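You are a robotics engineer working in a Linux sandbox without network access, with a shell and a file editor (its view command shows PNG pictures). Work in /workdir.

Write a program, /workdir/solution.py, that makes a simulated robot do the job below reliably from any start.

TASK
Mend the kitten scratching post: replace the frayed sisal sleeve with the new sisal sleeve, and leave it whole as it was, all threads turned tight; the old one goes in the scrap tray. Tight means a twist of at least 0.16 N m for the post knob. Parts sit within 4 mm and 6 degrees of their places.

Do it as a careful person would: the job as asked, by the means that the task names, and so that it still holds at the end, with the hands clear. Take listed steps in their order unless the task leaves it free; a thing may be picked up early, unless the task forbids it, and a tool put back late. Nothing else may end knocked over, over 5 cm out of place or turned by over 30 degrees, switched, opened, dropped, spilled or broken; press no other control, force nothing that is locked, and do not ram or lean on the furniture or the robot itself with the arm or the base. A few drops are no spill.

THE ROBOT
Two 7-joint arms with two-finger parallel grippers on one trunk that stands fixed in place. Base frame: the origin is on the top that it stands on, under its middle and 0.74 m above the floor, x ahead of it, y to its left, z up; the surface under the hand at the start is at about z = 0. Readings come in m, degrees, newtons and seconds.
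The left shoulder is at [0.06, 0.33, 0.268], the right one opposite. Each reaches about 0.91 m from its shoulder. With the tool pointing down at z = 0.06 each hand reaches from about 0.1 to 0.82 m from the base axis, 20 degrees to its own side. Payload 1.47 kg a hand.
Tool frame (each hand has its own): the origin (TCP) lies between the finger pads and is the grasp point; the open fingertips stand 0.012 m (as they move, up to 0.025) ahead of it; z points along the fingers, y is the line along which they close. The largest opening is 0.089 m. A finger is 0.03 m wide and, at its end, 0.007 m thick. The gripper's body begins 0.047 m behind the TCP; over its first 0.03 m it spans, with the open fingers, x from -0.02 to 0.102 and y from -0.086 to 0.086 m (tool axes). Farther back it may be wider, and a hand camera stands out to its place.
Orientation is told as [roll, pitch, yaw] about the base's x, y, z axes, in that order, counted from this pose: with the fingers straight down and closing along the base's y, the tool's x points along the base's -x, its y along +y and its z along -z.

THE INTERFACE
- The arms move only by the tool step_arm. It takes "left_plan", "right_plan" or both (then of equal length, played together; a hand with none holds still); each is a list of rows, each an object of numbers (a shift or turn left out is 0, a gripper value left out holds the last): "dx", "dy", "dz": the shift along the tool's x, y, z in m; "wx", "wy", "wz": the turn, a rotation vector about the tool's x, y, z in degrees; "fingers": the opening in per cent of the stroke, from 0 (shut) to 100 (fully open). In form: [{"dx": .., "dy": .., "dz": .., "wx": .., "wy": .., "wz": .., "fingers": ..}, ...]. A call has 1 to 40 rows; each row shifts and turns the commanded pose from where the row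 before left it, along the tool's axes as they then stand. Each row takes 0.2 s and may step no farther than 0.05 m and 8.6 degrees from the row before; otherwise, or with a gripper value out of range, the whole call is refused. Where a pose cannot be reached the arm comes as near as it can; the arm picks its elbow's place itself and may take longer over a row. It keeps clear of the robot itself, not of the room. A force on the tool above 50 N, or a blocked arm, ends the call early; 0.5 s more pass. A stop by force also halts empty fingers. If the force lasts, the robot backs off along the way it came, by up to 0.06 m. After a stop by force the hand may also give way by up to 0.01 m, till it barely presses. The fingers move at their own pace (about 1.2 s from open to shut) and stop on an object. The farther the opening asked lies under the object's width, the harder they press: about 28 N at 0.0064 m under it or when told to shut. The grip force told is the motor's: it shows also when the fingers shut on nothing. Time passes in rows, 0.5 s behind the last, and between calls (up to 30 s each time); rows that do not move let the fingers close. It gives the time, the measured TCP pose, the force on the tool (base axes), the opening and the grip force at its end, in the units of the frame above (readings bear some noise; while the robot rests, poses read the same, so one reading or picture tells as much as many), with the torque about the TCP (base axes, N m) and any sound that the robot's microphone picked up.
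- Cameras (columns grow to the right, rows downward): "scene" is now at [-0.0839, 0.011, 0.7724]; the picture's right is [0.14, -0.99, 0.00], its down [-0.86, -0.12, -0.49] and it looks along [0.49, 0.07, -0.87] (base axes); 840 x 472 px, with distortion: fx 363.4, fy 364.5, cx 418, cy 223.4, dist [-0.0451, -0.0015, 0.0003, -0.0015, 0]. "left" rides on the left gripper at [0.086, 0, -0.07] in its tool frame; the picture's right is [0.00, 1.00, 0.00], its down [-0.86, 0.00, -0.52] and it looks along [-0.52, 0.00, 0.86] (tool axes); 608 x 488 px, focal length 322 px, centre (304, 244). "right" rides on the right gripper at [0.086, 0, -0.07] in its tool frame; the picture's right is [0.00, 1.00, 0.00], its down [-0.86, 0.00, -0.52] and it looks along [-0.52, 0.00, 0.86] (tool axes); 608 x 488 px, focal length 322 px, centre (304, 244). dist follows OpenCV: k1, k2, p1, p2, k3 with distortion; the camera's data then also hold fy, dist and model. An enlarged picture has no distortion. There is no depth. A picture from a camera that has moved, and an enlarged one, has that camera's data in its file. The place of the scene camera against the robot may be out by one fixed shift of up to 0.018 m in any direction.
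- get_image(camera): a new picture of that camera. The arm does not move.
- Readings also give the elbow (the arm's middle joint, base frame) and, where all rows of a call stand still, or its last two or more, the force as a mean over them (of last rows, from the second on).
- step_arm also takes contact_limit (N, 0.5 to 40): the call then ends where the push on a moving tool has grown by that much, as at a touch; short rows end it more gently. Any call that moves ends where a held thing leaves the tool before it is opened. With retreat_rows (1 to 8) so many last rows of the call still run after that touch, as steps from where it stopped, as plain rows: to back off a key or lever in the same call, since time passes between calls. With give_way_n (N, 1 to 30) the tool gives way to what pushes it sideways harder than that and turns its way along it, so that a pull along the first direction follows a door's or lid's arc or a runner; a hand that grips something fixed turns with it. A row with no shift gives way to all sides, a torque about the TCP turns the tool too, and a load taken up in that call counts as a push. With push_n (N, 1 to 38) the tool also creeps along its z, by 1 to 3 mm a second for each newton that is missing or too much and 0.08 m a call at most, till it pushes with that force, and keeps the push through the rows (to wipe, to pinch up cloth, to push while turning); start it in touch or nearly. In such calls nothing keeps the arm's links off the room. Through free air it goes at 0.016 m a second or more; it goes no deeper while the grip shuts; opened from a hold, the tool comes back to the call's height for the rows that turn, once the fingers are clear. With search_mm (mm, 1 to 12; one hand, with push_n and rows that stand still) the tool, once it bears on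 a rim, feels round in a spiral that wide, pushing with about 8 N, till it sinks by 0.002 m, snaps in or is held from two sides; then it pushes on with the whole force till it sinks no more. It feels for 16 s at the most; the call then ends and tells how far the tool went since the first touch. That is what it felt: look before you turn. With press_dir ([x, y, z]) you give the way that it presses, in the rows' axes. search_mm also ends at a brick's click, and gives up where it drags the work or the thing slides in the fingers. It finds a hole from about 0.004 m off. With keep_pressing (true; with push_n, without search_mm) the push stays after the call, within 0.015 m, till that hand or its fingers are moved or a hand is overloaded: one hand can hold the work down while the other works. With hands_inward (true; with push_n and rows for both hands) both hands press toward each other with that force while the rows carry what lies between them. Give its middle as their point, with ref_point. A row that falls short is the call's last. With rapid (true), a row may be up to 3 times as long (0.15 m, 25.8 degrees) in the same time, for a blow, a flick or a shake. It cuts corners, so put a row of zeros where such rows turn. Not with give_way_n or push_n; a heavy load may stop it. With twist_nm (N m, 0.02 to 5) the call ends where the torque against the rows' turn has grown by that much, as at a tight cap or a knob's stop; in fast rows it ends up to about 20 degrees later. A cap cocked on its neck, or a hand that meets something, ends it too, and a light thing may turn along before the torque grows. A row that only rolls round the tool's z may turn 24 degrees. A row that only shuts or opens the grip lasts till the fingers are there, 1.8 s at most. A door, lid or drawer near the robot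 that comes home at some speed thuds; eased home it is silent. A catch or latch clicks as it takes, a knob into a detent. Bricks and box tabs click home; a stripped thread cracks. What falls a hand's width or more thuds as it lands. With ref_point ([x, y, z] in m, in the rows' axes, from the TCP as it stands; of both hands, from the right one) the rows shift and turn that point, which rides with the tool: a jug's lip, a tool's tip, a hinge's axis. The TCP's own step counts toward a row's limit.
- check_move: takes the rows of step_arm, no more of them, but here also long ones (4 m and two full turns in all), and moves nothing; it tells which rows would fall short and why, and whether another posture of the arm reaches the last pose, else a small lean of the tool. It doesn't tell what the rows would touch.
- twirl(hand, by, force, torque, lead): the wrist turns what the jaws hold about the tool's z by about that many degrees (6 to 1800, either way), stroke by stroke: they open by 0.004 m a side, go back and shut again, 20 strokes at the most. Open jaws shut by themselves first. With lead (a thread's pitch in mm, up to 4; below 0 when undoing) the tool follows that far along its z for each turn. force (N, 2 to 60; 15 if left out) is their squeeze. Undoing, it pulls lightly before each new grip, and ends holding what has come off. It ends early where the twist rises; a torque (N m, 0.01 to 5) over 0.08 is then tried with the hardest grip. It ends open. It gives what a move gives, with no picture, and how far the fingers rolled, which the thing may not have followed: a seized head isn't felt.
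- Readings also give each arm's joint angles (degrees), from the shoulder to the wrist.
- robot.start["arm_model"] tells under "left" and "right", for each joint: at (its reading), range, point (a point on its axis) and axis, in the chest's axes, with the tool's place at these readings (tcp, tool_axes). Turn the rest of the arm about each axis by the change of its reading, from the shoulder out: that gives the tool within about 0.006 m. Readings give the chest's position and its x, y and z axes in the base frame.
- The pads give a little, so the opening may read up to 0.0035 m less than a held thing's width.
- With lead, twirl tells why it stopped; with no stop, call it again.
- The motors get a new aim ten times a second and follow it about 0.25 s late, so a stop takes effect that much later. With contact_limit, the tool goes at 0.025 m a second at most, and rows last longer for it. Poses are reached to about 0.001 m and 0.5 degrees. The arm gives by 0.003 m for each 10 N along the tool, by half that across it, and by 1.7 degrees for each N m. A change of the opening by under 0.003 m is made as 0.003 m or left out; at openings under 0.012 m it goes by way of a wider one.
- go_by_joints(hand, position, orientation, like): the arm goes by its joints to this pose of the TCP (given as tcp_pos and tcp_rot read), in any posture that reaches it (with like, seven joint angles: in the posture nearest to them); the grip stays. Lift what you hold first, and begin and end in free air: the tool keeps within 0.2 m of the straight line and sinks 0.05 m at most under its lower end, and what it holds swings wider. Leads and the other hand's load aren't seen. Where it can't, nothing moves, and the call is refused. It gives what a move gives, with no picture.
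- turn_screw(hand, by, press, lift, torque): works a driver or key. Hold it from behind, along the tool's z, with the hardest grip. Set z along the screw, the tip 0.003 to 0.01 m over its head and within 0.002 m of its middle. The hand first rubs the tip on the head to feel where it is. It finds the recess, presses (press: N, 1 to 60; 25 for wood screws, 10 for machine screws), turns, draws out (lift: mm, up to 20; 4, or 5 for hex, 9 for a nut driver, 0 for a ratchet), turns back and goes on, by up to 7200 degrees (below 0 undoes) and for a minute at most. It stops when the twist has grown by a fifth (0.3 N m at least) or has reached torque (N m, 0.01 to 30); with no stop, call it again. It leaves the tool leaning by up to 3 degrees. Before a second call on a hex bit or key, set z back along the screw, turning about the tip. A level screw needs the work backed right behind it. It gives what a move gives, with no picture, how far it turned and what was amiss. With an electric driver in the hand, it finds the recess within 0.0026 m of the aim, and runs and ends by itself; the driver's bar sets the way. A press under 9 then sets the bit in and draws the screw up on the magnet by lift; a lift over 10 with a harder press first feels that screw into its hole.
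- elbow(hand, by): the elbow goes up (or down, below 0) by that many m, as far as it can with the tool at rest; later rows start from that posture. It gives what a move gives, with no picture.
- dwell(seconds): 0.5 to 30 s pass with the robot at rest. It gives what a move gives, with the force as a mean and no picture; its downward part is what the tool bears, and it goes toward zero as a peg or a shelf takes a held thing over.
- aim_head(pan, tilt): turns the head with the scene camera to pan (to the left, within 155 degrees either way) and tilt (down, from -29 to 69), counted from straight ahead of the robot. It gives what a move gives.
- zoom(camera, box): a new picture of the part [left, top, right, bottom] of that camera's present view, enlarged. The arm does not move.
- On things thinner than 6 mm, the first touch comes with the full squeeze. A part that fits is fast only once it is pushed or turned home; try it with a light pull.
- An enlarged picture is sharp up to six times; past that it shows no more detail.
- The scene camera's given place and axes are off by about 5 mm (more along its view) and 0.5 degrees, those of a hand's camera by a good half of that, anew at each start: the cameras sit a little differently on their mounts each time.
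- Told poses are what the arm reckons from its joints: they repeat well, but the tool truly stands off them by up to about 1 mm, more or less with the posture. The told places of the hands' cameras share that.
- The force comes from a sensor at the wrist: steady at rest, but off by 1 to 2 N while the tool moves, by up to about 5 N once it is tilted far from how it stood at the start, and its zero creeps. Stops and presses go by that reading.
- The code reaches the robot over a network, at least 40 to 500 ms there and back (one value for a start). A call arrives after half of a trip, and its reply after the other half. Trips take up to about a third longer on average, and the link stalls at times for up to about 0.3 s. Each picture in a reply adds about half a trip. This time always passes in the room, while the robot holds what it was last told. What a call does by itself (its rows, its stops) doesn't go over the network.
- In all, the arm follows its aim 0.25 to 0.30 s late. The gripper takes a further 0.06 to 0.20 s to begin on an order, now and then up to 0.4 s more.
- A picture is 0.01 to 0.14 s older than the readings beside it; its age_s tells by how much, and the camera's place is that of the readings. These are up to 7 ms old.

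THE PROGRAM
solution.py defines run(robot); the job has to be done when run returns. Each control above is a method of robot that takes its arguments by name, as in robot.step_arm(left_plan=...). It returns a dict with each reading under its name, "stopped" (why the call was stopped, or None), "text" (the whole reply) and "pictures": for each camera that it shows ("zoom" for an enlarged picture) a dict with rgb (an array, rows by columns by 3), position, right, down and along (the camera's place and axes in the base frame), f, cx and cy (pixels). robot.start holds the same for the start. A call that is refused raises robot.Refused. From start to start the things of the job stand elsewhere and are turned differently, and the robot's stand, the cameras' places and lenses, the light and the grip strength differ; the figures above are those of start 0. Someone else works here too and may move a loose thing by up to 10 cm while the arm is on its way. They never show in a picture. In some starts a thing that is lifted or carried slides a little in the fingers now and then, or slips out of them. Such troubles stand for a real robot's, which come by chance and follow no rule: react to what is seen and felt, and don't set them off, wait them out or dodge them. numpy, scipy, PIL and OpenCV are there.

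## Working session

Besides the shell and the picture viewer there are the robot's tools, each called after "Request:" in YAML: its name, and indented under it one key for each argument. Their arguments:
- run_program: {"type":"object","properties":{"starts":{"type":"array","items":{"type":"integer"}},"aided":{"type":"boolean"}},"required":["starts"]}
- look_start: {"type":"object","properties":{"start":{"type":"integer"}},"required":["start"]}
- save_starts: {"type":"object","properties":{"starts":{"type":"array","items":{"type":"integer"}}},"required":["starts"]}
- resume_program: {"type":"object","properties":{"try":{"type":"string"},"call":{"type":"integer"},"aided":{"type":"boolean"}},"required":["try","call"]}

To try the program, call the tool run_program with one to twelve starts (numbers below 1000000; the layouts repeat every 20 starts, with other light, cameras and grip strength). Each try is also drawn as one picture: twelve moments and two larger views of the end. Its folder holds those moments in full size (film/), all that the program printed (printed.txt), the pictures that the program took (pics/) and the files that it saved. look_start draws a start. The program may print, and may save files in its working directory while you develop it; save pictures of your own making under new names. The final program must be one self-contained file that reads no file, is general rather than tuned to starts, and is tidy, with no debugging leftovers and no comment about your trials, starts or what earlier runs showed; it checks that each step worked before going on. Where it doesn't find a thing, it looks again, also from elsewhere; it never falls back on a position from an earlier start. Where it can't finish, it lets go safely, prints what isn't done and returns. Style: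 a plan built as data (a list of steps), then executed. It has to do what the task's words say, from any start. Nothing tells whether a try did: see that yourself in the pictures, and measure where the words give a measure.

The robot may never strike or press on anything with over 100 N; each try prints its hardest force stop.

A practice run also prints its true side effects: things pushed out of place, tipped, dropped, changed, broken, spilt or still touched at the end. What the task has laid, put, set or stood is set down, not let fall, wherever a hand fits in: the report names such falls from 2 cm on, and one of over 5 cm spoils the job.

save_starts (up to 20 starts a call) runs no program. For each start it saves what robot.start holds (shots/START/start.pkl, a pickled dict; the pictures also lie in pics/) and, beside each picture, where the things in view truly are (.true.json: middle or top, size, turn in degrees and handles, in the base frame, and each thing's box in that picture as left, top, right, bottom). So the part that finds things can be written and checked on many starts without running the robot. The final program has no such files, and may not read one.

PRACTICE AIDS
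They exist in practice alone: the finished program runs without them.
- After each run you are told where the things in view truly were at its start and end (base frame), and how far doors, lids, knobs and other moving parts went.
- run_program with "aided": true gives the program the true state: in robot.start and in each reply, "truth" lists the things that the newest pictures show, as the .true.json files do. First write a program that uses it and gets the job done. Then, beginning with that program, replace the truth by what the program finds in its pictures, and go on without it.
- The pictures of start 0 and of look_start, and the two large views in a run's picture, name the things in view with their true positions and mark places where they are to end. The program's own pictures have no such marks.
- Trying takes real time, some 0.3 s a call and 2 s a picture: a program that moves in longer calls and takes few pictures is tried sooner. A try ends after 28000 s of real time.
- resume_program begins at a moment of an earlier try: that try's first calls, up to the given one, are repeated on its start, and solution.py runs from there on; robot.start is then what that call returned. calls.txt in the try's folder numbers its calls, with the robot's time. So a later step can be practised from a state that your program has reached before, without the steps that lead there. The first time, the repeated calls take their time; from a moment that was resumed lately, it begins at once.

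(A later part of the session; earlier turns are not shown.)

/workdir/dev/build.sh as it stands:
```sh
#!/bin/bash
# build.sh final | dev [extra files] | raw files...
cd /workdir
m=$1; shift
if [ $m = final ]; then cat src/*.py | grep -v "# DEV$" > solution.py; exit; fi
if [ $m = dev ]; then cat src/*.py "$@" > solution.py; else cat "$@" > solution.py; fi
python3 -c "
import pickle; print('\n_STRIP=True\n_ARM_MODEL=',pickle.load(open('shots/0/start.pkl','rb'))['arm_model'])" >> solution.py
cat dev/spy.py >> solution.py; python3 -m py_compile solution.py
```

```bash
cd /workdir && cat src/1_head.py src/2_arm.py
```

```text
"""Mend the kitten scratching post: swap its frayed sisal sleeve for the new one.

The post is a loose foot with a rod. On the rod sit, from below, the sleeve, an oak ring, a brush ring
and a toy arm; a knob on a threaded stud holds them. PLAN, at the end of this file, lists the steps.

Lengths are in metres and angles in degrees. A tool pose is [x, y, z, yaw, lean]: at lean 0 the fingers
point down, and above 0 they point toward the heading yaw, with the hand's camera beneath them.
"""
from contextlib import suppress
from dataclasses import dataclass
from functools import partial
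from itertools import cycle

import cv2
import numpy as np
from scipy.optimize import least_squares
from scipy.spatial.transform import Rotation

# --------------------------------------------------------------------------------------------- things

ROD_RADIUS, ROD_TOP, STUD_TOP = 0.011, 0.242, 0.257
THREAD_PITCH_MM, THREAD_LENGTH = 1.25, 0.007
TIGHT_NM, LOOSEN_NM = 0.25, 0.6
STROKE = 0.089
TOUCH_N, SEAT_N, GIVE_WAY_N = 4.5, 9.0, 2.0

# Colours, as the ranges of log brightness, log(red / green) and log(blue / green).
RED = ((0, 9), (0.52, 9), (-9, 9))
TEAL = ((0, 9), (-9, -0.25), (-0.27, 9))
GREEN_OR_GREY = ((0, 9), (-0.5, 0.15), (-9, 9))
GREY = ((4.1, 9), (-0.12, 0.2), (-0.26, 9))
WHITE = ((4.5, 9), (-0.12, 0.25), (-0.34, 9))
BLACK = ((0, 4.75), (-0.12, 0.24), (-0.42, 9))
BROWN = ((0, 5.2), (0.1, 0.5), (-0.56, -0.22))
WOOD = ((0, 9), (0.11, 0.55), (-9, -0.14))
STRAW = ((4.1, 9), (0.08, 0.42), (-9, -0.37))
NEUTRAL = (0.05, -0.09)     # the last two of these for white and grey things


@dataclass(frozen=True)
class Slab:
    """A thing with a rectangular ground plan. Its place is the middle of its top."""
    name: str
    colour: tuple
    half: tuple         # half its length and width
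    corner: float       # radius of its corners
    top: float


@dataclass(frozen=True)
class Part:
    """A part of the post. Its place is the middle of its round body."""
    name: str
    colour: tuple
    width: float        # between the jaws
    radius: float       # of its rims
    bore: float = 0.0   # radius of its hole
    bevel: float = 0.0  # how far the rims lie back from its ends
    height: float = 0.0
    seat: float = 0.0   # z of its underside on the post
    grip: float = 0.0   # distance of the grasp point from its middle
    lean: float = 0.0   # of the hand that holds it upright


BOARD = Slab("board", GREEN_OR_GREY, (0.272, 0.097), 0.018, 0.01)
FOOT = Slab("post's foot", GREY, (0.0903, 0.0903), 0.02, 0.032)
TRAY = Slab("scrap tray", RED, (0.092, 0.069), 0.012, 0.042)
LEAFLET = Slab("leaflet", WHITE, (0.211, 0.0965), 0.0, 0.265)
TRAY_FLOOR = 0.014
LEAFLET_RIDGE = 0.056   # how far behind its middle the leaflet's top edge stands
LEAFLET_HEM = 0.005     # z of its bottom edge

KNOB = Part("post knob", BLACK, 0.036, 0.0184, 0.0, 0.0033, 0.028, 0.243, 0.015)
TOY = Part("toy arm", RED, 0.046, 0.0234, 0.012, 0.0005, 0.015, 0.228, 0.018)
BRUSH = Part("brush ring", TEAL, 0.051, 0.0222, 0.0116, 0.0008, 0.03, 0.198, 0.012)
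OAK = Part("oak ring", WOOD, 0.055, 0.0294, 0.0116, 0.0018, 0.016, 0.182, 0.0205)
OLD = Part("frayed sleeve", BROWN, 0.052, 0.028, 0.0115, 0.0005, 0.15, 0.032, 0.05, 65.0)
NEW = Part("new sleeve", STRAW, 0.052, 0.028, 0.0115, 0.0005, 0.15, 0.032, 0.05, 50.0)
SLEEVES = (OLD, NEW)
BALL = Part("toy ball", RED, 0.028, 0.014)
TOY_BALLS = np.array([[0.0662, 0, 0.0185], [-0.0662, 0, 0.0185]])
TOY_LENGTH, TOY_BAR_WIDTH = 0.16, 0.022
TOY_ON_SIDE = 121.0     # its tilt when it lies on both balls and the rim of its hub


class Trouble(Exception):
    """Something did not go as it should."""


class Slipped(Trouble):
    """The held part has left the fingers."""


class NoWay(Trouble):
    """There is no clear route to a pose."""


# ------------------------------------------------------------------------------------------- geometry

def wrap(angle, period=360.0):
    """The angle brought to within half a period of zero."""
    return (angle + period / 2) % period - period / 2


def heading(yaw):
    yaw = np.radians(yaw)
    return np.stack([np.cos(yaw), np.sin(yaw)], -1)


def bearing(vector):
    return np.degrees(np.arctan2(vector[..., 1], vector[..., 0]))


def norm(vectors):
    return np.linalg.norm(vectors, axis=-1)


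def unit(vectors):
    return vectors / np.maximum(norm(vectors), 1e-12)[..., None]


def grid(*values):
    """Rows with every combination of the values."""
    return np.stack(np.meshgrid(*values, indexing="ij"), -1).reshape(-1, len(values))


def batches(rows, size):
    """The rows in batches, so that the work on each takes little memory."""
    return np.array_split(rows, 1 + len(rows) // size)


def pose(xy, z, yaw, lean=0.0):
    return np.array([xy[0], xy[1], z, yaw, lean], float)


def at_height(tool_pose, z):
    return pose(tool_pose, z, *tool_pose[3:])


def raised(tool_pose, by):
    return at_height(tool_pose, tool_pose[2] + by)


def tool_axes(yaw, lean):
    """The tool's axes, as columns in the base frame."""
    yaw, lean = np.broadcast_arrays(np.radians(yaw), np.radians(lean))
    cy, sy, cl, sl = np.cos(yaw), np.sin(yaw), np.cos(lean), np.sin(lean)
    columns = [[-cl * cy, -cl * sy, -sl], [-sy, cy, 0 * cy], [sl * cy, sl * sy, -cl]]
    return np.stack([np.stack(column, -1) for column in columns], -1)


@dataclass(frozen=True, eq=False)
class Place:
    """A point with axes (as columns), or an array of such."""
    centre: np.ndarray
    axes: np.ndarray

    @classmethod
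    def at(cls, xy, z, yaw=0.0, roll=0.0):
        """Rolled about its own x, which points along the heading yaw."""
        x, y, z, yaw, roll = np.broadcast_arrays(*np.asarray(xy, float).T, z, yaw, roll)
        turn = Rotation.from_euler("xz", np.stack([roll, yaw], -1), degrees=True)
        return cls(np.stack([x, y, z], -1), turn.as_matrix())

    @property
    def xy(self):
        return self.centre[..., :2]

    @property
    def z(self):
        return self.centre[..., 2]

    @property
    def axis(self):
        return self.axes[..., 2]

    @property
    def yaw(self):
        return bearing(self.axes[..., 0])

    @property
    def tilt(self):
        return np.degrees(np.arccos(np.clip(self.axis[..., 2], -1, 1)))

    def __getitem__(self, index):
        return Place(self.centre[index], self.axes[index])

    def __matmul__(self, other):
        return Place(self.centre + (self.axes @ other.centre[..., None])[..., 0], self.axes @ other.axes)

    def inverse(self):
        return Place(-self.axes.T @ self.centre, self.axes.T)

    def points(self, local):
        return self.centre[..., None, :] + local @ np.swapaxes(self.axes, -1, -2)

    def balls(self, local):
        """Balls [x, y, z, radius] given in these axes."""
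        return np.column_stack([self.points(local[:, :3]), local[:, 3]])


def half_height(part, axis):
    """How far the part's round body reaches under its middle, with its axis pointing this way."""
    return abs(axis[..., 2]) * part.height / 2 + norm(axis[..., :2]) * part.width / 2


def part_balls(part):
    """Balls [x, y, z, radius] that cover the part, in its own axes."""
    if part is TOY:
        ends = np.vstack([TOY_BALLS, TOY_BALLS * [1, 0, 0], TOY_BALLS * [0.6, 0, 0]])
        return np.vstack([np.insert(ends, 3, BALL.radius + 0.001, 1), [0, 0, 0, part.radius]])
    spread = max(part.height / 2 - 0.023, 0)
    return grid([0], [0], np.linspace(-spread, spread, 1 + int(spread / 0.015)), [part.width / 2 + 0.004])


def corners(slab, place):
    return place.points(np.array([[1, 1, 0], [-1, 1, 0], [-1, -1, 0], [1, -1, 0]]) * [*slab.half, 0])


def block(xy, top, half=(0.0, 0.0), yaw=0.0, radius=0.0):
    """An upright obstacle on the table: a rectangle grown by a radius."""
    return [xy[0], xy[1], *heading(yaw), *half, radius, top]


def blocks_of(thing, place):
    """Blocks that cover the thing."""
    if isinstance(thing, Part):
        return [block((x, y), z + radius, radius=radius) for x, y, z, radius in place.balls(part_balls(thing))]
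    if thing is TRAY:
        ends = corners(TRAY, place)
        return [block((a + b) / 2, TRAY.top, (norm(a - b) / 2, 0), bearing(a - b), 0.003)
                for a, b in zip(ends, np.roll(ends, 1, 0))]
    if thing is LEAFLET:
        steps = np.r_[np.arange(0, 0.5, 0.05), np.linspace(0.5, 1, 6)]
        return [block(place.xy + 0.075 * step * heading(place.yaw + 90), LEAFLET.top * top,
                      np.subtract(LEAFLET.half, (0, 0.075 * step)), place.yaw) for step, top in zip(steps, steps[1:])]
    return [block(place.xy, thing.top, thing.half, place.yaw)]


def outside(points, blocks):
    """How far each point lies outside the ground plan of each block (below 0: inside)."""
    x, y, cos, sin, half_u, half_v, radius, _ = np.asarray(blocks).T
    dx, dy = points[..., 0, None] - x, points[..., 1, None] - y
    u, v = abs(dx * cos + dy * sin) - half_u, abs(dy * cos - dx * sin) - half_v
    return np.hypot(np.maximum(u, 0), np.maximum(v, 0)) + np.minimum(np.maximum(u, v), 0) - radius


def clearance(points, blocks):
    """The distance of each point from each block."""
    aside, above = outside(points, blocks), points[..., 2, None] - np.asarray(blocks)[:, 7]
    return np.hypot(np.maximum(aside, 0), np.maximum(above, 0)) + np.minimum(np.maximum(aside, above), 0)


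# ----------------------------------------------------------------------------------------------- arms

class Link:
    """The robot and its latest readings."""

    def __init__(self, robot):
        self.robot, self.now = robot, robot.start

    def call(self, name, **arguments):
        try:
            reply = getattr(self.robot, name)(**arguments)
        except self.robot.Refused as refusal:
            raise Trouble(f"{name} was refused: {refusal}") from refusal
        if "left_tcp_pos" in reply:
            self.now = reply
        return reply


def finger_balls(opening):
    """Balls [x, y, z, radius] in the tool frame that cover the fingers and the palm."""
    side = opening / 2 + 0.004
    finger = np.array([[0.006, side, 0.013, 0.006], [-0.006, side, 0.013, 0.006], [0, side + 0.003, -0.012, 0.014],
                       [0, side + 0.014, -0.05, 0.022]])
    return np.vstack([finger, finger * [1, -1, 1, 1], [0, 0, -0.068, 0.021]])


class Arm:
    """One arm: its kinematics, the rehearsal of routes, and checked moves."""

    # Balls in the tool frame that cover the hand behind its fingers, with the camera.
    HAND = np.array([[0, 0.045, -0.09, 0.03], [0, -0.045, -0.09, 0.03], [0, 0, -0.118, 0.04], [0, 0, -0.16, 0.045],
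                     [0, 0, -0.205, 0.045], [0, 0, -0.25, 0.05], [0.092, 0, -0.08, 0.026], [0.06, 0, -0.11, 0.018]])
    # Balls that cover the links: back from the wrist and aside along its axis, and aside along the elbow's axis.
    LINK_RADIUS, FOREARM, ELBOW = 0.07, [(0, 0), (0.07, 0.025), (0.16, 0), (0.27, 0)], (-0.02, 0.07)
    FULL_STRETCH = 0.645    # from shoulder to wrist
    # The least x and z of a route's middle stretch, and the share of the way before and after that stretch.
    DETOURS = [(-1, 0, 0.3), (-1, 0.2, 0), (-1, 0.33, 0), (-1, 0.42, 0), (0.25, 0.33, 0.3), (0.3, 0.45, 0.2)]

    def __init__(self, link, side):
        self.link, self.side = link, side
        model, chest = link.robot.start["arm_model"][side], np.array(link.now["chest position"])
        self.zero, self.limits = np.radians(model["at"]), np.radians(model["range"])
        self.limits[5, 0] = np.radians(4)   # a straight wrist can't follow a route
        self.points, self.axes = np.array(model["point"]) + chest, unit(np.array(model["axis"]))
        self.home = Place(np.array(model["tcp"]) + chest, np.array(model["tool_axes"]).T)
        self.shoulder = self.points[0, :2]
        self.aim = self.tool
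        self.way_back = []      # the route by which it came

    def reading(self, name):
        return np.array(self.link.now[f"{self.side}_{name}"], float)

    @property
    def joints(self):
        return np.radians(self.reading("joint angles"))[None]

    @property
    def tool(self):
        """The tool's place as it is read."""
        turn = Rotation.from_euler("xyz", self.reading("tcp_rot"), degrees=True).as_matrix()
        return Place(self.reading("tcp_pos"), turn @ np.diag([-1.0, 1.0, -1.0]))

    @property
    def pose(self):
        """The pose that the arm was last told to hold."""
        yaw = bearing(self.aim.axes[:, 1]) - 90
        lean = np.degrees(np.arctan2(self.aim.axis[:2] @ heading(yaw), -self.aim.axis[2]))
        rolled = -np.sign(self.axes[6] @ self.home.axis) * self.reading("joint angles")[6]
        expected = self.easy_yaw(self.aim.xy) + rolled
        return pose(self.aim.xy, self.aim.z, expected + wrap(yaw - expected), lean)

    def easy_yaw(self, xy):
        """The yaw at which the wrist is in the middle of its range over this place."""
        return bearing(np.asarray(xy)[..., :2] - self.shoulder) + 180

    def unwound(self, poses):
        """The poses with their yaw counted so that the wrist need not pass its stop."""
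        poses = np.array(poses, float)
        easy = self.easy_yaw(poses)
        poses[..., 3] = easy + wrap(poses[..., 3] - easy)
        return poses

    def forward(self, joints):
        """Points and axes of the joints, and the tool's place, for rows of joint angles."""
        turn, shift = np.tile(np.eye(3), (len(joints), 1, 1)), np.zeros((len(joints), 3))
        points, axes = [], []
        for point, axis, angles in zip(self.points, self.axes, (joints - self.zero).T):
            points.append(turn @ point + shift)
            axes.append(turn @ axis)
            turn = turn @ Rotation.from_rotvec(angles[:, None] * axis).as_matrix()
            shift = points[-1] - turn @ point
        return np.stack(points, 1), np.stack(axes, 1), Place(shift, turn) @ self.home

    def balls(self, joints, front):
        """Centres and radii of the front balls (fingers and load), then of balls that cover the hand and the links."""
        points, axes, tool = self.forward(joints)
        hand, elbow, wrist = np.vstack([front, self.HAND]), points[:, 3], points[:, 5]
        back = axes[:, 4] * np.sign((axes[:, 4] * (elbow - wrist)).sum(1, keepdims=True))
        elbow_side, wrist_side = unit(np.cross(back, wrist - elbow)), unit(np.cross(tool.centre - wrist, tool.axis))
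        links = [wrist + along * back + aside * wrist_side for along, aside in self.FOREARM]
        links += [elbow + aside * elbow_side for aside in self.ELBOW] + [0.3 * points[:, 1] + 0.7 * points[:, 2]]
        centres = np.concatenate([tool.points(hand[:, :3]), np.stack(links, 1)], 1)
        return centres, np.r_[hand[:, 3], [self.LINK_RADIUS] * len(links)]

    def body(self):
        """Balls that cover the whole arm as it stands."""
        centres, radii = self.balls(self.joints, finger_balls(self.reading("width")))
        points = self.forward(self.joints)[0][0]
        upper = np.vstack([np.linspace([*self.shoulder, 0.05], points[1], 5), np.linspace(points[1], points[3], 6)])
        shoulder = [*points[1], 0.09]
        return np.vstack([np.column_stack([centres[0], radii]), np.insert(upper, 3, self.LINK_RADIUS, 1), shoulder])

    def follow(self, joints, poses):
        """The least change of the joints that brings the tool to nearby poses, and how far that stretches the arm."""
        wanted = tool_axes(poses[:, 3], poses[:, 4])
        for _ in range(3):
            points, axes, tool = self.forward(joints)
            askew = Rotation.from_matrix(wanted @ tool.axes.transpose(0, 2, 1)).as_rotvec()
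            error = np.hstack([poses[:, :3] - tool.centre, askew])
            effect = np.concatenate([np.cross(axes, tool.centre[:, None] - points), axes], 2)
            damped = effect.transpose(0, 2, 1) @ effect + 1e-3 * np.eye(6)
            joints = joints + np.clip(effect @ np.linalg.solve(damped, error[..., None]), -0.5, 0.5)[..., 0]
        return joints, np.where(norm(error[:, :3]) < 0.02, norm(points[:, 5] - points[:, 1]), self.FULL_STRETCH)

    def rehearse(self, routes, front, blocks, other=None, squeeze=0.0):
        """A cost for each route, by its nearness to obstacles and joint stops; infinite where it can't be taken.

        On an upright leg the front balls may come near the table and whatever stands right beneath the tool.
        The last leg is gone by feel, and may come closer to obstacles by squeeze.
        """
        joints, start = np.tile(self.joints, (len(routes), 1)), np.tile(self.pose, (len(routes), 1))
        others = other.body() if other else None
        gaps, margins, length = [], [], 0
        for end, leeway in zip(routes.transpose(1, 0, 2), squeeze * np.eye(routes.shape[1])[-1]):
            upright = norm((end - start)[:, None, :2]) < 0.02
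            beneath = (blocks[:, -1] < end[:, 2:3] + 0.04) | (norm(end[:, None, :2] - blocks[:, :2]) < 0.016)
            waived = upright & np.insert(beneath & (outside(end, blocks) < 0.005), 0, True, 1)
            steps = int(np.max(abs(end - start) / [0.025, 0.025, 0.03, 15, 15])) + 1
            for share in np.linspace(0, 1, steps + 1)[1:]:
                joints, stretch = self.follow(joints, start + share * (end - start))
                centres, radii = self.balls(joints, front)
                gap = np.dstack([centres[..., 2], clearance(centres, blocks) + leeway])
                if gaps:
                    gap[:, :len(front)] += waived[:, None]
                gap = gap.min(2)
                if other:
                    gap = np.minimum(gap, (norm(centres[:, :, None] - others[:, :3]) - others[:, 3]).min(-1))
                gaps.append(gap - radii)
                to_stops = np.degrees(np.minimum(joints - self.limits[:, 0], self.limits[:, 1] - joints))
                margins.append(np.column_stack([to_stops, 500 * (self.FULL_STRETCH - stretch)]))
            length = length + norm((end - start) / [1, 1, 1, 600, 600])
            start = end
        gap, margin = np.min(gaps[1:], 0), np.min(margins, 0)
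        cost = np.exp(-gap / 0.015).sum(1) + 3 * np.exp(-np.maximum(margin, 0) / 20).sum(1) + 0.6 * length
        possible = (gap > np.minimum(0.002, gaps[0] - 0.002)).all(1) & (margin > np.minimum(4, margins[0] - 1)).all(1)
        return np.where(possible, cost, np.inf)

    def routes(self, goals, rise):
        """Ways to each goal that end with a descent by rise: direct, or by a stretch that is higher and farther out."""
        here, routes = self.pose, []
        for goal in self.unwound(goals):
            entry = raised(goal, rise)
            for least_x, least_z, inset in self.DETOURS:
                middle = np.array([here + inset * (entry - here), entry + inset * (here - entry)])
                middle[:, 0] = np.maximum(middle[:, 0], least_x)
                middle[:, 2] = np.maximum(middle[:, 2], [max(here[2], least_z), max(entry[2], least_z)])
                routes.append([here, *middle, entry, goal])
        return np.array(routes)

    def rows(self, poses):
        """The rows that lead from the commanded pose through these poses."""
        rows, before = [], self.aim
        for target in poses:
            after = Place(target[:3], tool_axes(*target[3:]))
            step = before.inverse() @ after
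            numbers = np.r_[step.centre, Rotation.from_matrix(step.axes).as_rotvec(degrees=True)]
            rows.append(dict(zip(("dx", "dy", "dz", "wx", "wy", "wz"), numbers.tolist())))
            before = after
        return rows

    def path(self, route, stride, turn, ease):
        """Poses along the route, at most a stride and a turn apart; with ease, each leg starts and ends slowly."""
        poses, start = [], self.pose
        for end in np.array(route, float).reshape(-1, 5):
            if norm(end[:2] - start[:2]) < 0.05 and abs(wrap(end[3] - start[3])) < 30:
                end[3] = start[3] + wrap(end[3] - start[3])
            length = max(norm(end[:3] - start[:3]) / stride, norm(end[3:] - start[3:]) / turn, 0.1)
            ramp = [1 / 3, 2 / 3] if ease and length > 2 else [1 / 2] if ease and length > 0.5 else []
            paces = np.array(ramp + [1] * int(np.ceil(length - len(ramp))) + ramp[::-1])
            poses += [start + share * (end - start) for share in np.cumsum(paces) / paces.sum()]
            start = end
        return poses

    def can_take(self, route):
        """Whether the robot itself finds the route within its reach."""
        rows = self.rows(self.path(route, 0.2, 60, ease=False))
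        try:
            return "would fall short" not in self.link.call("check_move", **{f"{self.side}_plan": rows})["text"]
        except Trouble:
            return False

    def act(self, name, **arguments):
        """A call after which the commanded pose is known only from the readings; gives why it stopped."""
        stopped = self.link.call(name, **arguments)["stopped"] or ""
        self.aim = self.tool
        return stopped

    def move(self, *route, speed=0.2, opening=None, touch=None, give_way=None):
        """Go through the route. With touch (N), end at a contact and tell whether there was one."""
        poses = self.path(route, 0.2 * speed, 8.0, ease=touch is None)
        options = {name: force for name, force in (("contact_limit", touch), ("give_way_n", give_way)) if force}
        for first in range(0, len(poses), 40):
            batch, start = poses[first:first + 40], self.aim
            rows = self.rows(batch)
            if opening is not None:
                rows[0]["fingers"] = min(100.0, 100 * opening / STROKE)
            stopped = self.act("step_arm", **{f"{self.side}_plan": rows}, **options)
            if "left the tool" in stopped:
                raise Slipped("the part has left the fingers")
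            if touch and "as was asked" in stopped:
                return True
            if stopped:
                raise Trouble(f"the {self.side} arm {stopped}")
            if not give_way:
                self.arrive(Place(batch[-1][:3], tool_axes(*batch[-1][3:])), norm(batch[-1][:3] - start.centre))
        return False

    def arrive(self, wanted, way):
        """Check that the tool is where it was sent; only what exceeds the arm's slack counts as a change of aim."""
        off, askew = self.tool.centre - wanted.centre, Rotation.from_matrix(wanted.axes.T @ self.tool.axes).as_rotvec()
        if norm(off) > 0.004 + 0.01 * way or norm(askew) > np.radians(2):
            raise Trouble(f"the {self.side} arm fell short of its pose")
        share = max(0.25, 1 - 0.0006 / max(norm(off), 0.0006))
        self.aim = Place(wanted.centre + share * off, wanted.axes @ Rotation.from_rotvec(0.25 * askew).as_matrix())

    @property
    def twisted(self):
        """Whether the upper arm or the forearm has rolled round toward its stop."""
        return abs(self.reading("joint angles")[[2, 4]]).max() > 110

    def untwist(self):
        """Take the plainest posture for the present pose, which has to be in free air."""
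        angles = self.reading("joint angles")
        plain = [wrap(angles[0] + angles[2]), 0.0, 0.0, 90.0, 0.0, 90.0, 0.0]
        self.act("go_by_joints", hand=self.side, position=self.reading("tcp_pos").tolist(),
                 orientation=self.reading("tcp_rot").tolist(), like=np.array(plain).tolist())

    @property
    def squeezes(self):
        return self.reading("grasp_force") >= 8

    def fingers(self, opening):
        """Drive the jaws to this opening."""
        rows = [{"fingers": min(100.0, 100 * opening / STROKE)}]
        if self.link.call("step_arm", **{f"{self.side}_plan": rows})["stopped"]:
            self.aim = self.tool
```

```bash
cd /workdir && sed -n 1,360p src/5_job.py
```

```text
# ------------------------------------------------------------------------------------------------ job

BINDS, COMES_OFF = "rose to the torque", "come off"     # the robot's words for why a twirl ends
LEAST_LEAN = -40.0
VIEWING_LEAN = 50.0     # beyond it the hand's camera looks over what stands beneath the fingers
FINGER_TIP = np.array([0.015, 0.0, 0.026])      # its corner in the tool frame
SAG = 0.026             # how far a sleeve can slide down and yet be held
OTHER_LEANS = (0, -20, 15, -40, 30)
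WIDE, NARROW = 0.028, 0.014     # how much wider than a part the fingers open
# For ever tighter places: that margin, the other leans to try, and how much closer than usual the hand may come.
TIGHTER = [(WIDE, (), 0.0), (NARROW, (), 0.0), (NARROW, OTHER_LEANS, 0.003), (0.01, OTHER_LEANS, 0.01),
           (0.01, OTHER_LEANS, 0.02)]
PROBES = [np.zeros(2)] + [size * heading(angle) for size, count in ((1.0, 6), (1.85, 12))
                          for angle in sorted(np.arange(count) * 360 / count, key=lambda angle: abs(wrap(angle, 180)))]


def most_lean(part):
    """Beyond this lean the hand's camera would meet the table beside the part."""
    return max(30.0, part.lean + 15)


def rod_rise(part):
    """How far over its seat a part is clear of the stud."""
    return STUD_TOP + (0.04 if part.lean else 0.03) - part.seat


def viewing_rise(part):
    """From how far over its grasp pose the hand's camera has a good view of the part."""
    return 0.1 if part in SLEEVES else 0.075


def levelled(part, place, floor):
    """The place that the part settles into on a level floor."""
    axis = unit(place.axis * ([0, 0, 1] if abs(place.axis[2]) > 0.7 else [1, 1, 0]))
    turn = Rotation.from_rotvec(np.cross(place.axis, axis)).as_matrix()
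    return Place(np.r_[place.xy, floor + half_height(part, axis)], turn @ place.axes)


def lies_level(place):
    return abs(wrap(place.tilt, 90)) < 3


def grasp_point(part, place, axis, yaw, lean):
    """Where to hold the part: a sleeve near its end, a squat part with the fingertips, which keep off the ground."""
    if part in SLEEVES:
        return place.centre + part.grip * axis
    tool = tool_axes(yaw, lean)
    point = place.centre - (part.grip if lies_level(place) else min(part.grip, 0.014)) * tool[:, 2]
    if lean:
        point[2] = max(point[2], place.z - half_height(part, axis) + FINGER_TIP @ abs(tool[2]))
    return point


def grasps(part, place, other_leans=()):
    """Tool poses at which to take the part, each followed by the lean that would then hold it upright.

    The other leans are for tight places; with them, a lying sleeve is held less deep.
    """
    options = []
    ends = [place.axis] if part in (KNOB, TOY) else [axis for axis in (place.axis, -place.axis) if axis[2] > -0.4]
    for axis in ends:
        if part is TOY:
            yaws = place.yaw + np.array([0, 180])
        elif norm(axis[:2]) < 0.1:
            yaws = place.yaw + np.arange(0, 360, 18 if other_leans else 45 if part is KNOB else 36)
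        else:
            yaws = bearing(axis) + np.array([0, 180])
        for yaw in yaws:
            slope = wrap(np.degrees(np.arctan2(axis[:2] @ heading(yaw), axis[2])) - 30) + 30
            for other, lean in enumerate((np.clip(part.lean - slope, LEAST_LEAN, most_lean(part)), *other_leans)):
                shallow = 0.012 if other and part in SLEEVES and axis[2] < 0.4 else 0.0
                options.append([*grasp_point(part, place, axis, yaw, lean) + [0, 0, shallow], yaw, lean, lean + slope])
    return np.array(options)


def pinches(part, place):
    """Tool poses at which to pinch a part in a tight place: the toy arm at an end, one on its side by its faces."""
    if part is TOY:
        points, yaws = place.points(TOY_BALLS * [1, 0, 0.7]), place.yaw + np.array([0, 25, -25])
    elif part.height < STROKE and abs(place.axis[2]) < 0.7:
        upward = unit([0, 0, 1] - place.axis[2] * place.axis)
        points, yaws = [place.centre + part.radius / 2 * upward], bearing(place.axis) + np.array([90])
    else:
        return np.zeros((0, 5))
    return np.array([[*(point - 0.016 * tool_axes(yaw, lean)[:, 2]), yaw, lean]
                     for point in points for yaw, lean in grid(np.r_[yaws, yaws + 180], OTHER_LEANS[:3])])


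def unlikeness(poses, other):
    """How much the poses differ from another one; up to 1 is little."""
    return norm(wrap(poses[:, :5] - other) / [0.015, 0.015, 0.015, 15, 15])


class Job:
    """The skills that the steps of the plan use. One arm works at a time while the other one rests."""

    def __init__(self, robot):
        link = Link(robot)
        self.arm, self.other = Arm(link, "right"), Arm(link, "left")
        self.bench = Bench(link, [self.arm, self.other])
        self.held = None        # the part in the fingers
        self.grasp = None       # its place in the tool frame
        self.grip_width = 0.0   # the opening that it leaves them
        self.first_sight = None  # its place, and the hand's view of it, when the jaws had shut
        self.tried = []         # grasp poses tried since a part was last lifted

    # ---- moving about

    def front(self, opening=None):
        """Balls in the tool frame that cover the fingers and what they hold."""
        if self.held:
            return np.vstack([finger_balls(self.held.width + NARROW), self.grasp.balls(part_balls(self.held))])
        return finger_balls(opening or self.arm.reading("width"))

    def travel(self, goals, rise=0.0, opening=None, drawbacks=0.0, spare=0.0, squeeze=0.0):
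        """Go to a pose by rise over the goal that is best, by its route and its drawback; gives that goal.

        A part is carried on a way that is short and low. A sleeve, which may hang lower than known, shuns the rod.
        """
        routes, blocks = self.arm.routes(goals, rise), self.bench.blocks(spare)
        if self.held in SLEEVES:
            blocks = np.vstack([blocks, block(self.bench.places[FOOT].xy, STUD_TOP + SAG, radius=self.held.radius)])
        costs = self.arm.rehearse(routes, self.front(opening), blocks, self.other, squeeze)
        if self.held:
            costs += (norm(np.diff(routes[..., :3], axis=1)) * (2 + 5 * (routes[:, 1:, 2] + routes[:, :-1, 2]))).sum(1)
        costs += np.repeat(drawbacks + 0.3 * RANDOM.random(len(goals)), len(Arm.DETOURS))
        for _ in range(20):
            best = np.argmin(costs)
            if not np.isfinite(costs[best]):
                break
            if self.arm.can_take(routes[best]):
                self.arm.way_back = []
                self.arm.move(*routes[best, 1:-1], speed=0.15 if self.held else 0.22, opening=opening)
                self.arm.way_back = routes[best, -2::-1]
                return routes[best, -1]
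            costs[(routes[:, -1] == routes[best, -1]).all(1)] += 1
            costs[best] = np.inf
        raise NoWay(f"the {self.arm.side} arm has no clear way")

    def rest(self):
        """Take the working arm aside, out of the other's way and of the scene camera's view."""
        places = [self.arm.shoulder + 0.38 * heading(angle * np.sign(self.arm.shoulder[1])) for angle in (50, 60)]
        if norm(self.arm.aim.xy - places).min() > 0.01:
            goals = [pose(xy, 0.48, self.arm.easy_yaw(xy)) for xy in places]
            try:
                self.travel(goals)
            except NoWay:
                way_back, self.arm.way_back = self.arm.way_back, []
                self.arm.move(*way_back, speed=0.1)
                self.travel(goals)
        if self.arm.twisted:
            self.arm.untwist()

    def change_arms(self):
        self.rest()
        self.arm, self.other = self.other, self.arm

    def efforts(self, arm, goals, rise, opening, spare=0.0, squeeze=0.0):
        """For each goal, the cost of this arm's best route to it with an empty hand."""
        costs = arm.rehearse(arm.routes(goals, rise), finger_balls(opening), self.bench.blocks(spare), squeeze=squeeze)
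        return costs.reshape(len(goals), -1).min(1)

    def reach(self, goals, rise=0.0, opening=STROKE, onward=None, drawbacks=0.0, squeeze=0.0):
        """Like travel, with the arm that better suits the goals and the onward poses that are to follow."""
        if self.arm.twisted:
            self.rest()
        costs, extras = {self.arm: 0.0, self.other: 0.5}, {}
        for arm in costs:
            extras[arm] = drawbacks
            if onward:
                turns = abs(arm.unwound(goals)[:, 3:4] - arm.unwound(onward)[:, 3])
                going_on = self.efforts(arm, onward, 0.2, opening) + (turns / 110) ** 2
                extras[arm] = drawbacks + going_on.min(1, initial=50)
            costs[arm] += (self.efforts(arm, goals, rise, opening, squeeze=squeeze) + extras[arm]).min()
        for arm in sorted(costs, key=costs.get):
            if np.isfinite(costs[arm]):
                if arm is not self.arm:
                    self.change_arms()
                try:
                    return self.travel(goals, rise, opening, extras[arm], squeeze=squeeze)
                except NoWay:
                    continue
        raise NoWay("neither arm has a clear way")

    def lower(self, goal, beyond=0.0, speed=0.025):
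        """Go down to the goal, and by beyond past it, or until a touch; gives how far over the goal that ends."""
        self.arm.move(raised(goal, -beyond), speed=speed, touch=TOUCH_N)
        return self.arm.aim.z - goal[2]

    def slide(self, z, speed):
        """Let the held part down along the rod, giving way sideways, to z or till it rests; gives the way left."""
        for _ in range(6):
            before = self.arm.aim.z
            touched = self.arm.move(at_height(self.arm.pose, z), speed=speed, touch=SEAT_N, give_way=GIVE_WAY_N)
            if not touched or before - self.arm.aim.z < 0.0015:
                break
        return self.arm.aim.z - z

    def rise(self, least=0.0):
        """Go straight up until the fingers and their load are over whatever stands beneath them."""
        front, blocks = self.front(), self.bench.blocks()
        lowest = (self.arm.aim.points(front[:, :3])[:, 2] - front[:, 3]).min()
        top = blocks[outside(self.arm.aim.centre, blocks) < 0.02, -1].max(initial=TRAY.top)
        way = max(top + (SAG + 0.008 if self.held in SLEEVES else 0.012) - lowest, least)
        if way > 0.002:
            self.arm.move(raised(self.arm.pose, way), speed=0.06)

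    def hover(self, goal):
        """Shift, at the present height, to right over the goal."""
        self.arm.move(at_height(goal, self.arm.aim.z), speed=0.06)

    # ---- looking

    def look_over(self):
        self.bench.look_over(self.arm, self.arm.tool.balls(self.front()))

    def confirm(self, part):
        """With the hand over the part, see where it is; a round part on the rod is wherever the post is."""
        if part in self.bench.stack:
            self.look_over()
            if part is not TOY and self.bench.places[part].tilt < 1:
                return True
        elif self.arm.pose[4] > VIEWING_LEAN + 8 and lies_level(self.bench.places[part]):
            self.arm.move([*self.arm.pose[:4], VIEWING_LEAN], speed=0.06)
        return self.bench.confirm(part, self.arm)

    def find(self, part):
        """A part whose place is not known is looked for from more and more sides."""
        if part in self.bench.places:
            return
        self.rest()
        views, finds = [self.bench.eyes.scene()], []
        for xy in self.bench.lookouts(part):
            try:
                self.reach([pose(xy, 0.36 + self.bench.overhang, yaw, -20) for yaw in range(0, 360, 30)])
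            except NoWay:
                continue
            views.append(self.bench.eyes.hand(self.arm))
            if finds:
                self.look_over()
            if len(views) > 2:
                finds.append(self.bench.search(part, views, xy))
            if best_of(finds)[1] > SURE:
                break
        place, score = best_of(finds)
        if score < LIKELY / 2:
            self.bench.doubts.clear()
            raise Trouble(f"the {part.name} is nowhere to be seen")
        self.bench.note(part, place)
        self.bench.overhang = 0.0

    # ---- taking parts up

    def tries(self, goals):
        """How often each grasp pose has been tried."""
        return sum((unlikeness(goals, tried) < 1.5 for tried in self.tried), np.zeros(len(goals)))

    def reach_over(self, part, onward):
        """Bring a hand over the part; gives the grasp pose.

        In a tight place the fingers open less, the hand leans any way, and it may come closer to low things.
        """
        place, on_post, rise = self.bench.places[part], part in self.bench.stack, viewing_rise(part)
        if on_post:
            rise = max(rod_rise(part) + self.bench.seat(part).z - place.z, min(rod_rise(part), rise))
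        for margin, leans, squeeze in TIGHTER:
            if leans:
                self.rest()
            goals = grasps(part, place, () if on_post else leans)[:, :5]
            if leans or self.tries(goals).max() < 2:
                with suppress(NoWay):
                    return self.reach(goals, rise, part.width + margin, onward, 10 * self.tries(goals), squeeze=squeeze)
        print('  NOWAY', part.name)  # DEV
        raise NoWay(f"no hand gets at the {part.name}")

    def get_round(self, part, goal):
        """Lower the open fingers round the part; tells whether they got there.

        From the second try on they give way to what they meet, and so wedge in beside a part that lies against it.
        """
        left = self.lower(goal)
        if part in self.bench.stack:
            return left < 0.005
        if 0.005 <= left < part.width and len(self.tried) > 1:
            left = self.slide(goal[2], 0.01)
            print('  WEDGE', part.name, round(1000 * (self.arm.aim.z - goal[2])), np.round(1000 * (self.arm.aim.xy - goal[:2])))  # DEV
        return left < 0.005 and self.bench.stays(part, self.arm)

    def close_in(self, part, goal, kind):
        """From over the goal, look again and go down round the part; gives the grasp of this kind, if it got there."""
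        self.tried.append(goal)
        if self.confirm(part):
            options = kind(part, self.bench.places[part])
            changes = unlikeness(options, goal)
            if (changes < 1).any():
                option = options[np.argmin(changes)]
                self.hover(option[:5])
                if self.get_round(part, option[:5]):
                    return option
                self.rise(0.05)
        return None

    def approach(self, part, onward=None):
        """Put the open fingers round the part; gives the lean at which they would hold it upright."""
        for failures in range(7):
            self.find(part)
            if failures == 3 and self.pull_clear(part):
                continue
            try:
                if part is TOY and self.bench.places[part].tilt > 50:
                    self.tip_over()
                    continue
                option = self.close_in(part, self.reach_over(part, onward), partial(grasps, other_leans=OTHER_LEANS))
                if option is not None:
                    return option[5]
            except NoWay:
                if not self.pull_clear(part):
                    self.bench.doubt(part)
        if part in self.bench.places:
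            self.bench.doubt(part)
        raise Trouble(f"the fingers do not get round the {part.name}")

    def tip_over(self):
        """Push the toy arm over: from its balls onto its side, or from its side onto its underside."""
        place = self.bench.places[TOY]
        ways = heading(place.yaw + np.array([90, -90]))
        room = outside(place.xy + 0.08 * ways, self.bench.blocks()).min(1)
        away = ways[np.argmax(room if place.tilt > 170 else -ways @ place.axis[:2])]
        z = place.z - depth_of(TOY, place) + 0.058
        goals = np.array([pose(place.xy - 0.042 * away, z, place.yaw + turn) for turn in (0, 180)])
        if min(abs(place.tilt - TOY_ON_SIDE), 180 - place.tilt) > 10 or self.tries(goals).any():
            raise NoWay(f"the {TOY.name} has no room to tip over")
        goal = self.reach(goals, 0.05, 0.013, squeeze=0.004)
        self.tried.append(goal)
        self.bench.forget(TOY)
        if self.lower(goal) < 0.004:
            self.arm.move(pose(place.xy + 0.025 * away, *goal[2:]), speed=0.02, touch=TOUCH_N)
        self.rise(0.05)

    def pull_clear(self, part):
        """Pinch a part that lies in a tight place and put it down on a free spot; tells whether a hand got at it."""
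        goals, width = pinches(part, self.bench.places[part]), 0.036 if part is TOY else part.height
        if not len(goals) or part in self.bench.stack:
            return False
        for margin, _, squeeze in TIGHTER:
            with suppress(NoWay):
                goal = self.reach(goals, viewing_rise(part), width + margin, None, 10 * self.tries(goals), squeeze)
                break
        else:
            print('  NOPINCH', part.name)  # DEV
            return False
        print('  PINCH', part.name)  # DEV
        if self.close_in(part, goal, pinches) is not None:
            self.arm.fingers(0.0)
            self.hold(part, self.arm.tool.inverse() @ self.bench.doubt(part), max(self.arm.reading("width"), 0.015))
            spots = self.bench.free_spots(part, self.turned(0.0, goal[4]))
            goals = [at_height(self.carrying(spot[:2], 0.0, spot[2], goal[4]), 0.02) for spot in spots]
            self.lower(self.travel(goals, 0.08, drawbacks=20 * spots[:, 3], spare=0.015))
            self.release(self.arm.aim @ self.grasp)
        return True
```

```bash
cd /workdir && sed -n 361,700p src/5_job.py
```

```text
    def check_grip(self):
        if self.arm.reading("width") < self.grip_width - 0.0045 or not self.arm.squeezes:
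            raise Slipped(f"the fingers do not hold the {self.held.name}")

    def hold(self, part, grasp, width):
        """Lift the part that the fingers have shut on, at this width and with this place in the tool frame."""
        if self.arm.reading("width") > width + 0.0045:
            raise Trouble(f"the fingers do not shut squarely on the {part.name}")
        self.held, self.grasp, self.grip_width = part, grasp, width
        self.check_grip()
        self.bench.doubts.clear()
        self.first_sight = self.arm.tool @ grasp, self.bench.eyes.hand(self.arm)
        self.rise()

    def lift(self, part, upright):
        """Lift the part, which the fingers have taken across its round body."""
        place = self.bench.doubt(part)
        turn = place.yaw - self.arm.pose[3] if part is TOY else 0.0
        axes = tool_axes(0.0, upright).T @ Place.at((0, 0), 0, turn).axes
        self.hold(part, Place((self.arm.tool.inverse() @ place).centre * [1, 0, 1], axes), part.width + 0.001)
        self.check_hold()
        self.rise()
        self.tried.clear()

    def check_hold(self):
        """Feel and see how the part now sits in the fingers."""
        self.check_grip()
        self.grasp = self.bench.in_hand(self.held, self.grasp, self.first_sight, self.arm)

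    def pick(self, part, onward=None):
        """Take the part up; tells whether it lay level, so that its place in the fingers is well known."""
        upright = self.approach(part, onward)
        level = lies_level(self.bench.places[part])
        self.arm.fingers(part.width - 0.009)
        self.lift(part, upright)
        return level

    def take(self, part, onward):
        """End with the part held the way it is mounted. One that lay wrong is set down better and taken anew."""
        for _ in range(6):
            if self.pick(part, onward) and self.holds_well():
                return
            self.park()
        raise Trouble(f"the {part.name} does not come to sit well in the fingers")

    def upright_lean(self):
        """The lean at which the held part stands upright."""
        return np.degrees(np.arctan2(-self.grasp.axis[0], -self.grasp.axis[2]))

    def holds_well(self):
        return abs(self.upright_lean() - self.held.lean) < 10 and abs(norm(self.grasp.centre) - self.held.grip) < 0.012

    # ---- putting parts down

    def turned(self, yaw, lean):
        """The held part's place, counted from the grasp point, with the tool turned this way."""
        return Place(np.zeros(3), tool_axes(yaw, lean)) @ self.grasp

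    def carrying(self, xy, floor, yaw, lean):
        """The tool pose at which the held part rests at this place."""
        turned = self.turned(yaw, lean)
        return pose(xy - turned.xy, floor + half_height(self.held, turned.axis) - turned.z, yaw, lean)

    def release(self, place):
        """Let go of the part, which rests at this place, and draw the hand off."""
        part, self.held = self.held, None
        self.bench.note(part, place)
        self.arm.fingers(part.width + NARROW)
        self.rise(0.0 if part in self.bench.stack else viewing_rise(part))
        if not self.confirm(part):
            raise Trouble(f"the {part.name} did not stay where it was put")

    def set_down(self, goal, floor):
        if self.lower(raised(goal, 0.01)) > 0.004 or self.lower(goal, 0.012, speed=0.01) < -0.011:
            self.check_grip()
            raise Trouble(f"the {self.held.name} did not come to rest at the right height")
        self.release(levelled(self.held, self.arm.aim @ self.grasp, floor))

    def park(self):
        """Set the held part down on a free spot: upright or, where the hand can't lean so far, a quarter turn off.

        A squat part that is set down somewhat aslant settles by itself.
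        """
        part, upright = self.held, self.upright_lean()
        slack = 180 if part is TOY else 27 if part.height < part.width else 6
        slope = next(slope for slope in (0, 90, -90, 180)
                     if LEAST_LEAN - slack < wrap(upright - slope) < most_lean(part) + slack)
        lean = np.clip(wrap(upright - slope), LEAST_LEAN - 6, most_lean(part) + 6)
        spots = self.bench.free_spots(part, self.turned(0.0, lean))
        goals = [self.carrying(spot[:2], 0.0, spot[2], lean) for spot in spots]
        drawbacks = 20 * spots[:, 3]
        if slope:
            regrasps = [pose(spot[:2] + part.grip * heading(yaw), 0.03, yaw, LEAST_LEAN)
                        for spot, yaw in zip(spots, spots[:, 2] + 90 - slope)]
            drawbacks += np.minimum(self.efforts(self.arm, regrasps, 0.075, part.width + WIDE, spare=0.005), 100)
        self.set_down(self.travel(goals, 0.06, drawbacks=drawbacks, spare=0.015), 0.0)

    def move_aside(self, part):
        self.pick(part, [pose(spot, 0.03, spot[2]) for spot in self.bench.free_spots(part)[:72:3]])
        self.park()

    def lay_in_tray(self, part):
        """Lay a sleeve lengthwise in the scrap tray."""
        tray, turns = self.bench.places[TRAY], grid([0, 180], [0, -9, 9, -18, 18]).sum(1)
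        onward = [pose(tray.xy + part.grip * heading(yaw), 0.05, yaw, part.lean - 90) for yaw in tray.yaw + turns]
        self.pick(part, onward)
        for _ in range(3):
            lean = self.upright_lean() - 90
            goal = self.travel([self.carrying(tray.xy, TRAY_FLOOR, yaw, lean) for yaw in tray.yaw + turns], 0.075)
            self.check_hold()
            self.look_over()
            tray = self.bench.places[TRAY]
            off = self.carrying(tray.xy, TRAY_FLOOR, goal[3], self.upright_lean() - 90) - goal
            if norm(off[:3]) < 0.004 and abs(off[4]) < 3 and abs(wrap(goal[3] - tray.yaw, 180)) < 20:
                return self.set_down(goal, TRAY_FLOOR)
        raise Trouble(f"the {part.name} is out of line with the tray")

    def thread_on(self, part):
        """Take the part over the post and let it down till it is seated, feeling round for the rod if need be."""
        foot = self.bench.places[FOOT]
        yaws = self.bench.seat(part).yaw + np.arange(0, 360, 180 if part is TOY else 36)
        self.take(part, [pose(foot.xy, part.seat + part.height / 2 + part.grip, yaw, part.lean) for yaw in yaws])

        def seated(yaw):
            turn = self.turned(0.0, self.upright_lean()).yaw
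            z = part.seat + (THREAD_LENGTH if part is KNOB else 0.0)
            return self.carrying(self.bench.places[FOOT].xy, z, yaw - turn, self.upright_lean())

        if part is KNOB:
            yaws = self.arm.easy_yaw(foot.xy) + np.array([-20, 0, 20])
        goal = self.travel([seated(yaw) for yaw in yaws], rod_rise(part), drawbacks=(0, 20) if part is TOY else 0)
        self.check_hold()
        self.look_over()
        goal = min((seated(yaw) for yaw in yaws), key=lambda option: abs(wrap(option[3] - goal[3])))
        if norm(goal[:2] - self.arm.aim.xy) > 0.02 or not self.holds_well():
            raise Trouble(f"the {part.name} is out of line with the post")
        self.hover(goal)
        self.feel_for_rod(raised(goal, THREAD_LENGTH if part is KNOB else ROD_TOP - part.seat))
        if part is not KNOB:
            self.slide(min(goal[2] + 0.006, self.arm.aim.z), 0.025)
            if self.slide(goal[2] - 0.015, 0.008) - 0.015 > (0.02 if part.lean else 0.005):
                raise Trouble(f"the {part.name} sticks on the rod")
        print('  seated', round(1000 * (self.arm.aim.z - goal[2]), 1))  # DEV
        self.check_grip()

    def feel_for_rod(self, on_tip):
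        """From over the pose where the held part meets the tip of the rod or stud, try round until it goes on."""
        self.lower(raised(on_tip, 0.003))
        for probe in PROBES:
            shift = (0.0018 if self.held is KNOB else 0.0035) * norm(probe) * heading(on_tip[3] + bearing(probe))
            shifted = pose(on_tip[:2] + shift, *on_tip[2:])
            self.hover(shifted)
            if self.held is KNOB:
                left = self.lower(raised(shifted, -0.009), speed=0.008)
            else:
                left = self.slide(on_tip[2] - (0.02 if self.held.lean else 0.011), 0.01)
            if left < 0.005:
                return
            self.check_grip()
            self.arm.move(raised(self.arm.pose, 0.004), speed=0.02)
        raise Trouble(f"the {self.held.name} does not find the rod")

    def turn_knob(self, by, torque):
        lead = THREAD_PITCH_MM if by > 0 else -THREAD_PITCH_MM
        return self.arm.act("twirl", hand=self.arm.side, by=by, force=20, torque=torque, lead=lead)

    def twirl(self, way, torque, reason):
        """Turn the knob until the robot stops, which has to be for this reason; gives the number of turns.

        A knob that binds while it is undone is eased half a turn the other way.
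        """
        turns = 0.0
        for _ in range(7):
            stopped = self.turn_knob(1800 * way, torque)
            turns += abs(self.arm.link.now.get("fingers rolled", 0.0)) / 360
            if reason in stopped:
                return turns
            if BINDS in stopped:
                self.turn_knob(200, TIGHT_NM)
            elif stopped:
                raise Trouble(f"turning the post knob: {stopped}")
        raise Trouble("the post knob does not come to the end of its thread")

    # ---- steps; each can be begun again after a trouble

    def survey(self):
        self.withdraw()
        self.bench.survey(self.bench.eyes.glance())

    def calibrate(self):
        """Look at the toy arm's balls from two sides and heights with each hand, to learn how the cameras sit."""
        self.withdraw()
        self.look_over()
        post = self.bench.places[FOOT].xy
        views = [self.bench.eyes.closer(np.r_[post, 0.1], 0.25)]
        for _ in range(2):
            self.change_arms()
            for z, turn in ((0.44, -90), (0.33, -90), (0.33, 90), (0.44, 90)):
                try:
                    self.travel([pose(post, z, self.arm.easy_yaw(post) + turn)], opening=STROKE)
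                except NoWay:
                    continue
                views.append(self.bench.eyes.hand(self.arm))
        self.bench.calibrate(views)

    def unscrew(self, part):
        self.find(part)
        if part not in self.bench.stack:
            return self.lay_aside(part)
        upright = self.approach(part)
        self.twirl(-1, LOOSEN_NM, COMES_OFF)
        self.bench.note(part, Place.at(self.arm.tool.xy, self.arm.tool.z - part.grip))
        self.lift(part, upright)
        self.park()

    def lay_aside(self, part):
        self.find(part)
        if part in self.bench.stack or self.bench.is_over(part, TRAY, 0.03):
            self.move_aside(part)

    def clear_foot(self, *parts):
        for part in parts:
            self.find(part)
            if self.bench.is_over(part, FOOT, 0.03):
                self.move_aside(part)

    def scrap(self, part):
        self.find(part)
        if not self.bench.lies_in_tray(part):
            self.lay_in_tray(part)
            self.look_over()
        if not self.bench.lies_in_tray(part):
            raise Trouble(f"the {part.name} does not lie in the tray")

    def mount(self, part):
        self.thread_on(part)
        self.release(self.bench.seat(part))
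        if part is TOY and self.bench.toy_askew > 2.5:
            raise Trouble(f"the {part.name} sits askew")

    def screw_on(self, part):
        self.find(part)
        if part in self.bench.stack:
            self.unscrew(part)
        if self.bench.places[part].z < TOY.seat and self.bench.under_toy(part):
            self.move_aside(TOY)
            self.move_aside(part)
        if self.bench.toy_askew > 2.5:
            self.mount(TOY)
        self.thread_on(part)
        self.held = None
        self.bench.note(part, self.bench.seat(part))
        advance = self.twirl(1, TIGHT_NM, BINDS) * THREAD_PITCH_MM / 1000
        self.rise()
        self.look_over()
        if advance < THREAD_LENGTH / 2 or self.bench.over_seat(part, self.arm) > THREAD_LENGTH - 0.002:
            raise Trouble(f"the {part.name} has jammed above its seat")
        self.rest()
        self.bench.review()
        if self.bench.toy_askew > 5:
            raise Trouble(f"the {TOY.name} has turned with the {part.name}")

    def withdraw(self):
        self.change_arms()
        self.change_arms()

    def make_safe(self):
        """After a trouble: set down what is still held, if need be right beneath the hand, and lift that clear."""
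        try:
            if self.held:
                self.check_grip()
                self.rise()
                self.check_hold()
                self.look_over()
                self.park()
        except Trouble as trouble:
            if self.held and not isinstance(trouble, Slipped):
                self.lower(at_height(self.arm.pose, 0.02))
        if self.held:
            self.bench.lose(self.held, self.arm.aim.xy)
            self.held = None
        if self.arm.squeezes or self.arm.reading("width") < 0.06:
            self.arm.fingers(self.arm.reading("width") + 0.03)
        self.rise()
        self.rest()


# ----------------------------------------------------------------------------------------------- plan

PLAN = [
    ("find the post, the tray and the leaflet", Job.survey),
    ("measure the post and the cameras", Job.calibrate),
    ("find the new sleeve", Job.find, NEW),
    ("unscrew the post knob and lay it aside", Job.unscrew, KNOB),
    ("lay the toy arm aside", Job.lay_aside, TOY),
    ("lay the brush ring aside", Job.lay_aside, BRUSH),
    ("lay the oak ring aside", Job.lay_aside, OAK),
    ("lay the frayed sleeve in the scrap tray", Job.scrap, OLD),
    ("take what has fallen on the foot off it", Job.clear_foot, TOY, BRUSH, OAK, KNOB),
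    ("put the new sleeve on", Job.mount, NEW),
    ("put the oak ring back", Job.mount, OAK),
    ("put the brush ring back", Job.mount, BRUSH),
    ("put the toy arm back", Job.mount, TOY),
    ("screw the post knob on tight", Job.screw_on, KNOB),
    ("take the hands clear", Job.withdraw),
]
ATTEMPTS = 7


def attempt(job, title, skill, *arguments):
    """Run a skill; tells whether it worked. No error may keep the robot from letting go safely."""
    try:
        skill(job, *arguments)
    except Exception as error:
        print(f"{title}: {error if isinstance(error, Trouble) else repr(error)}")
        return False
    return True


def run(robot):
    job = Job(robot)
    for index, step in enumerate(PLAN):
        for _ in range(ATTEMPTS):
            if attempt(job, *step):
                break
            attempt(job, "let go safely", Job.make_safe)
        else:
            attempt(job, *PLAN[-1])
            print("Not done: " + "; ".join(title for title, *_ in PLAN[index:]))
            return
    print("The scratching post is mended.")
```

```bash
cd /workdir && bash dev/build.sh final && cp solution.py dev/final_039.py && grep -c "DEV" solution.py; python3 -m pyflakes solution.py 2>/dev/null | head; free -m
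```

```text
0
               total        used        free      shared  buff/cache   available
Mem:            3984         363        3150          13         710        3621
Swap:              0           0           0
```

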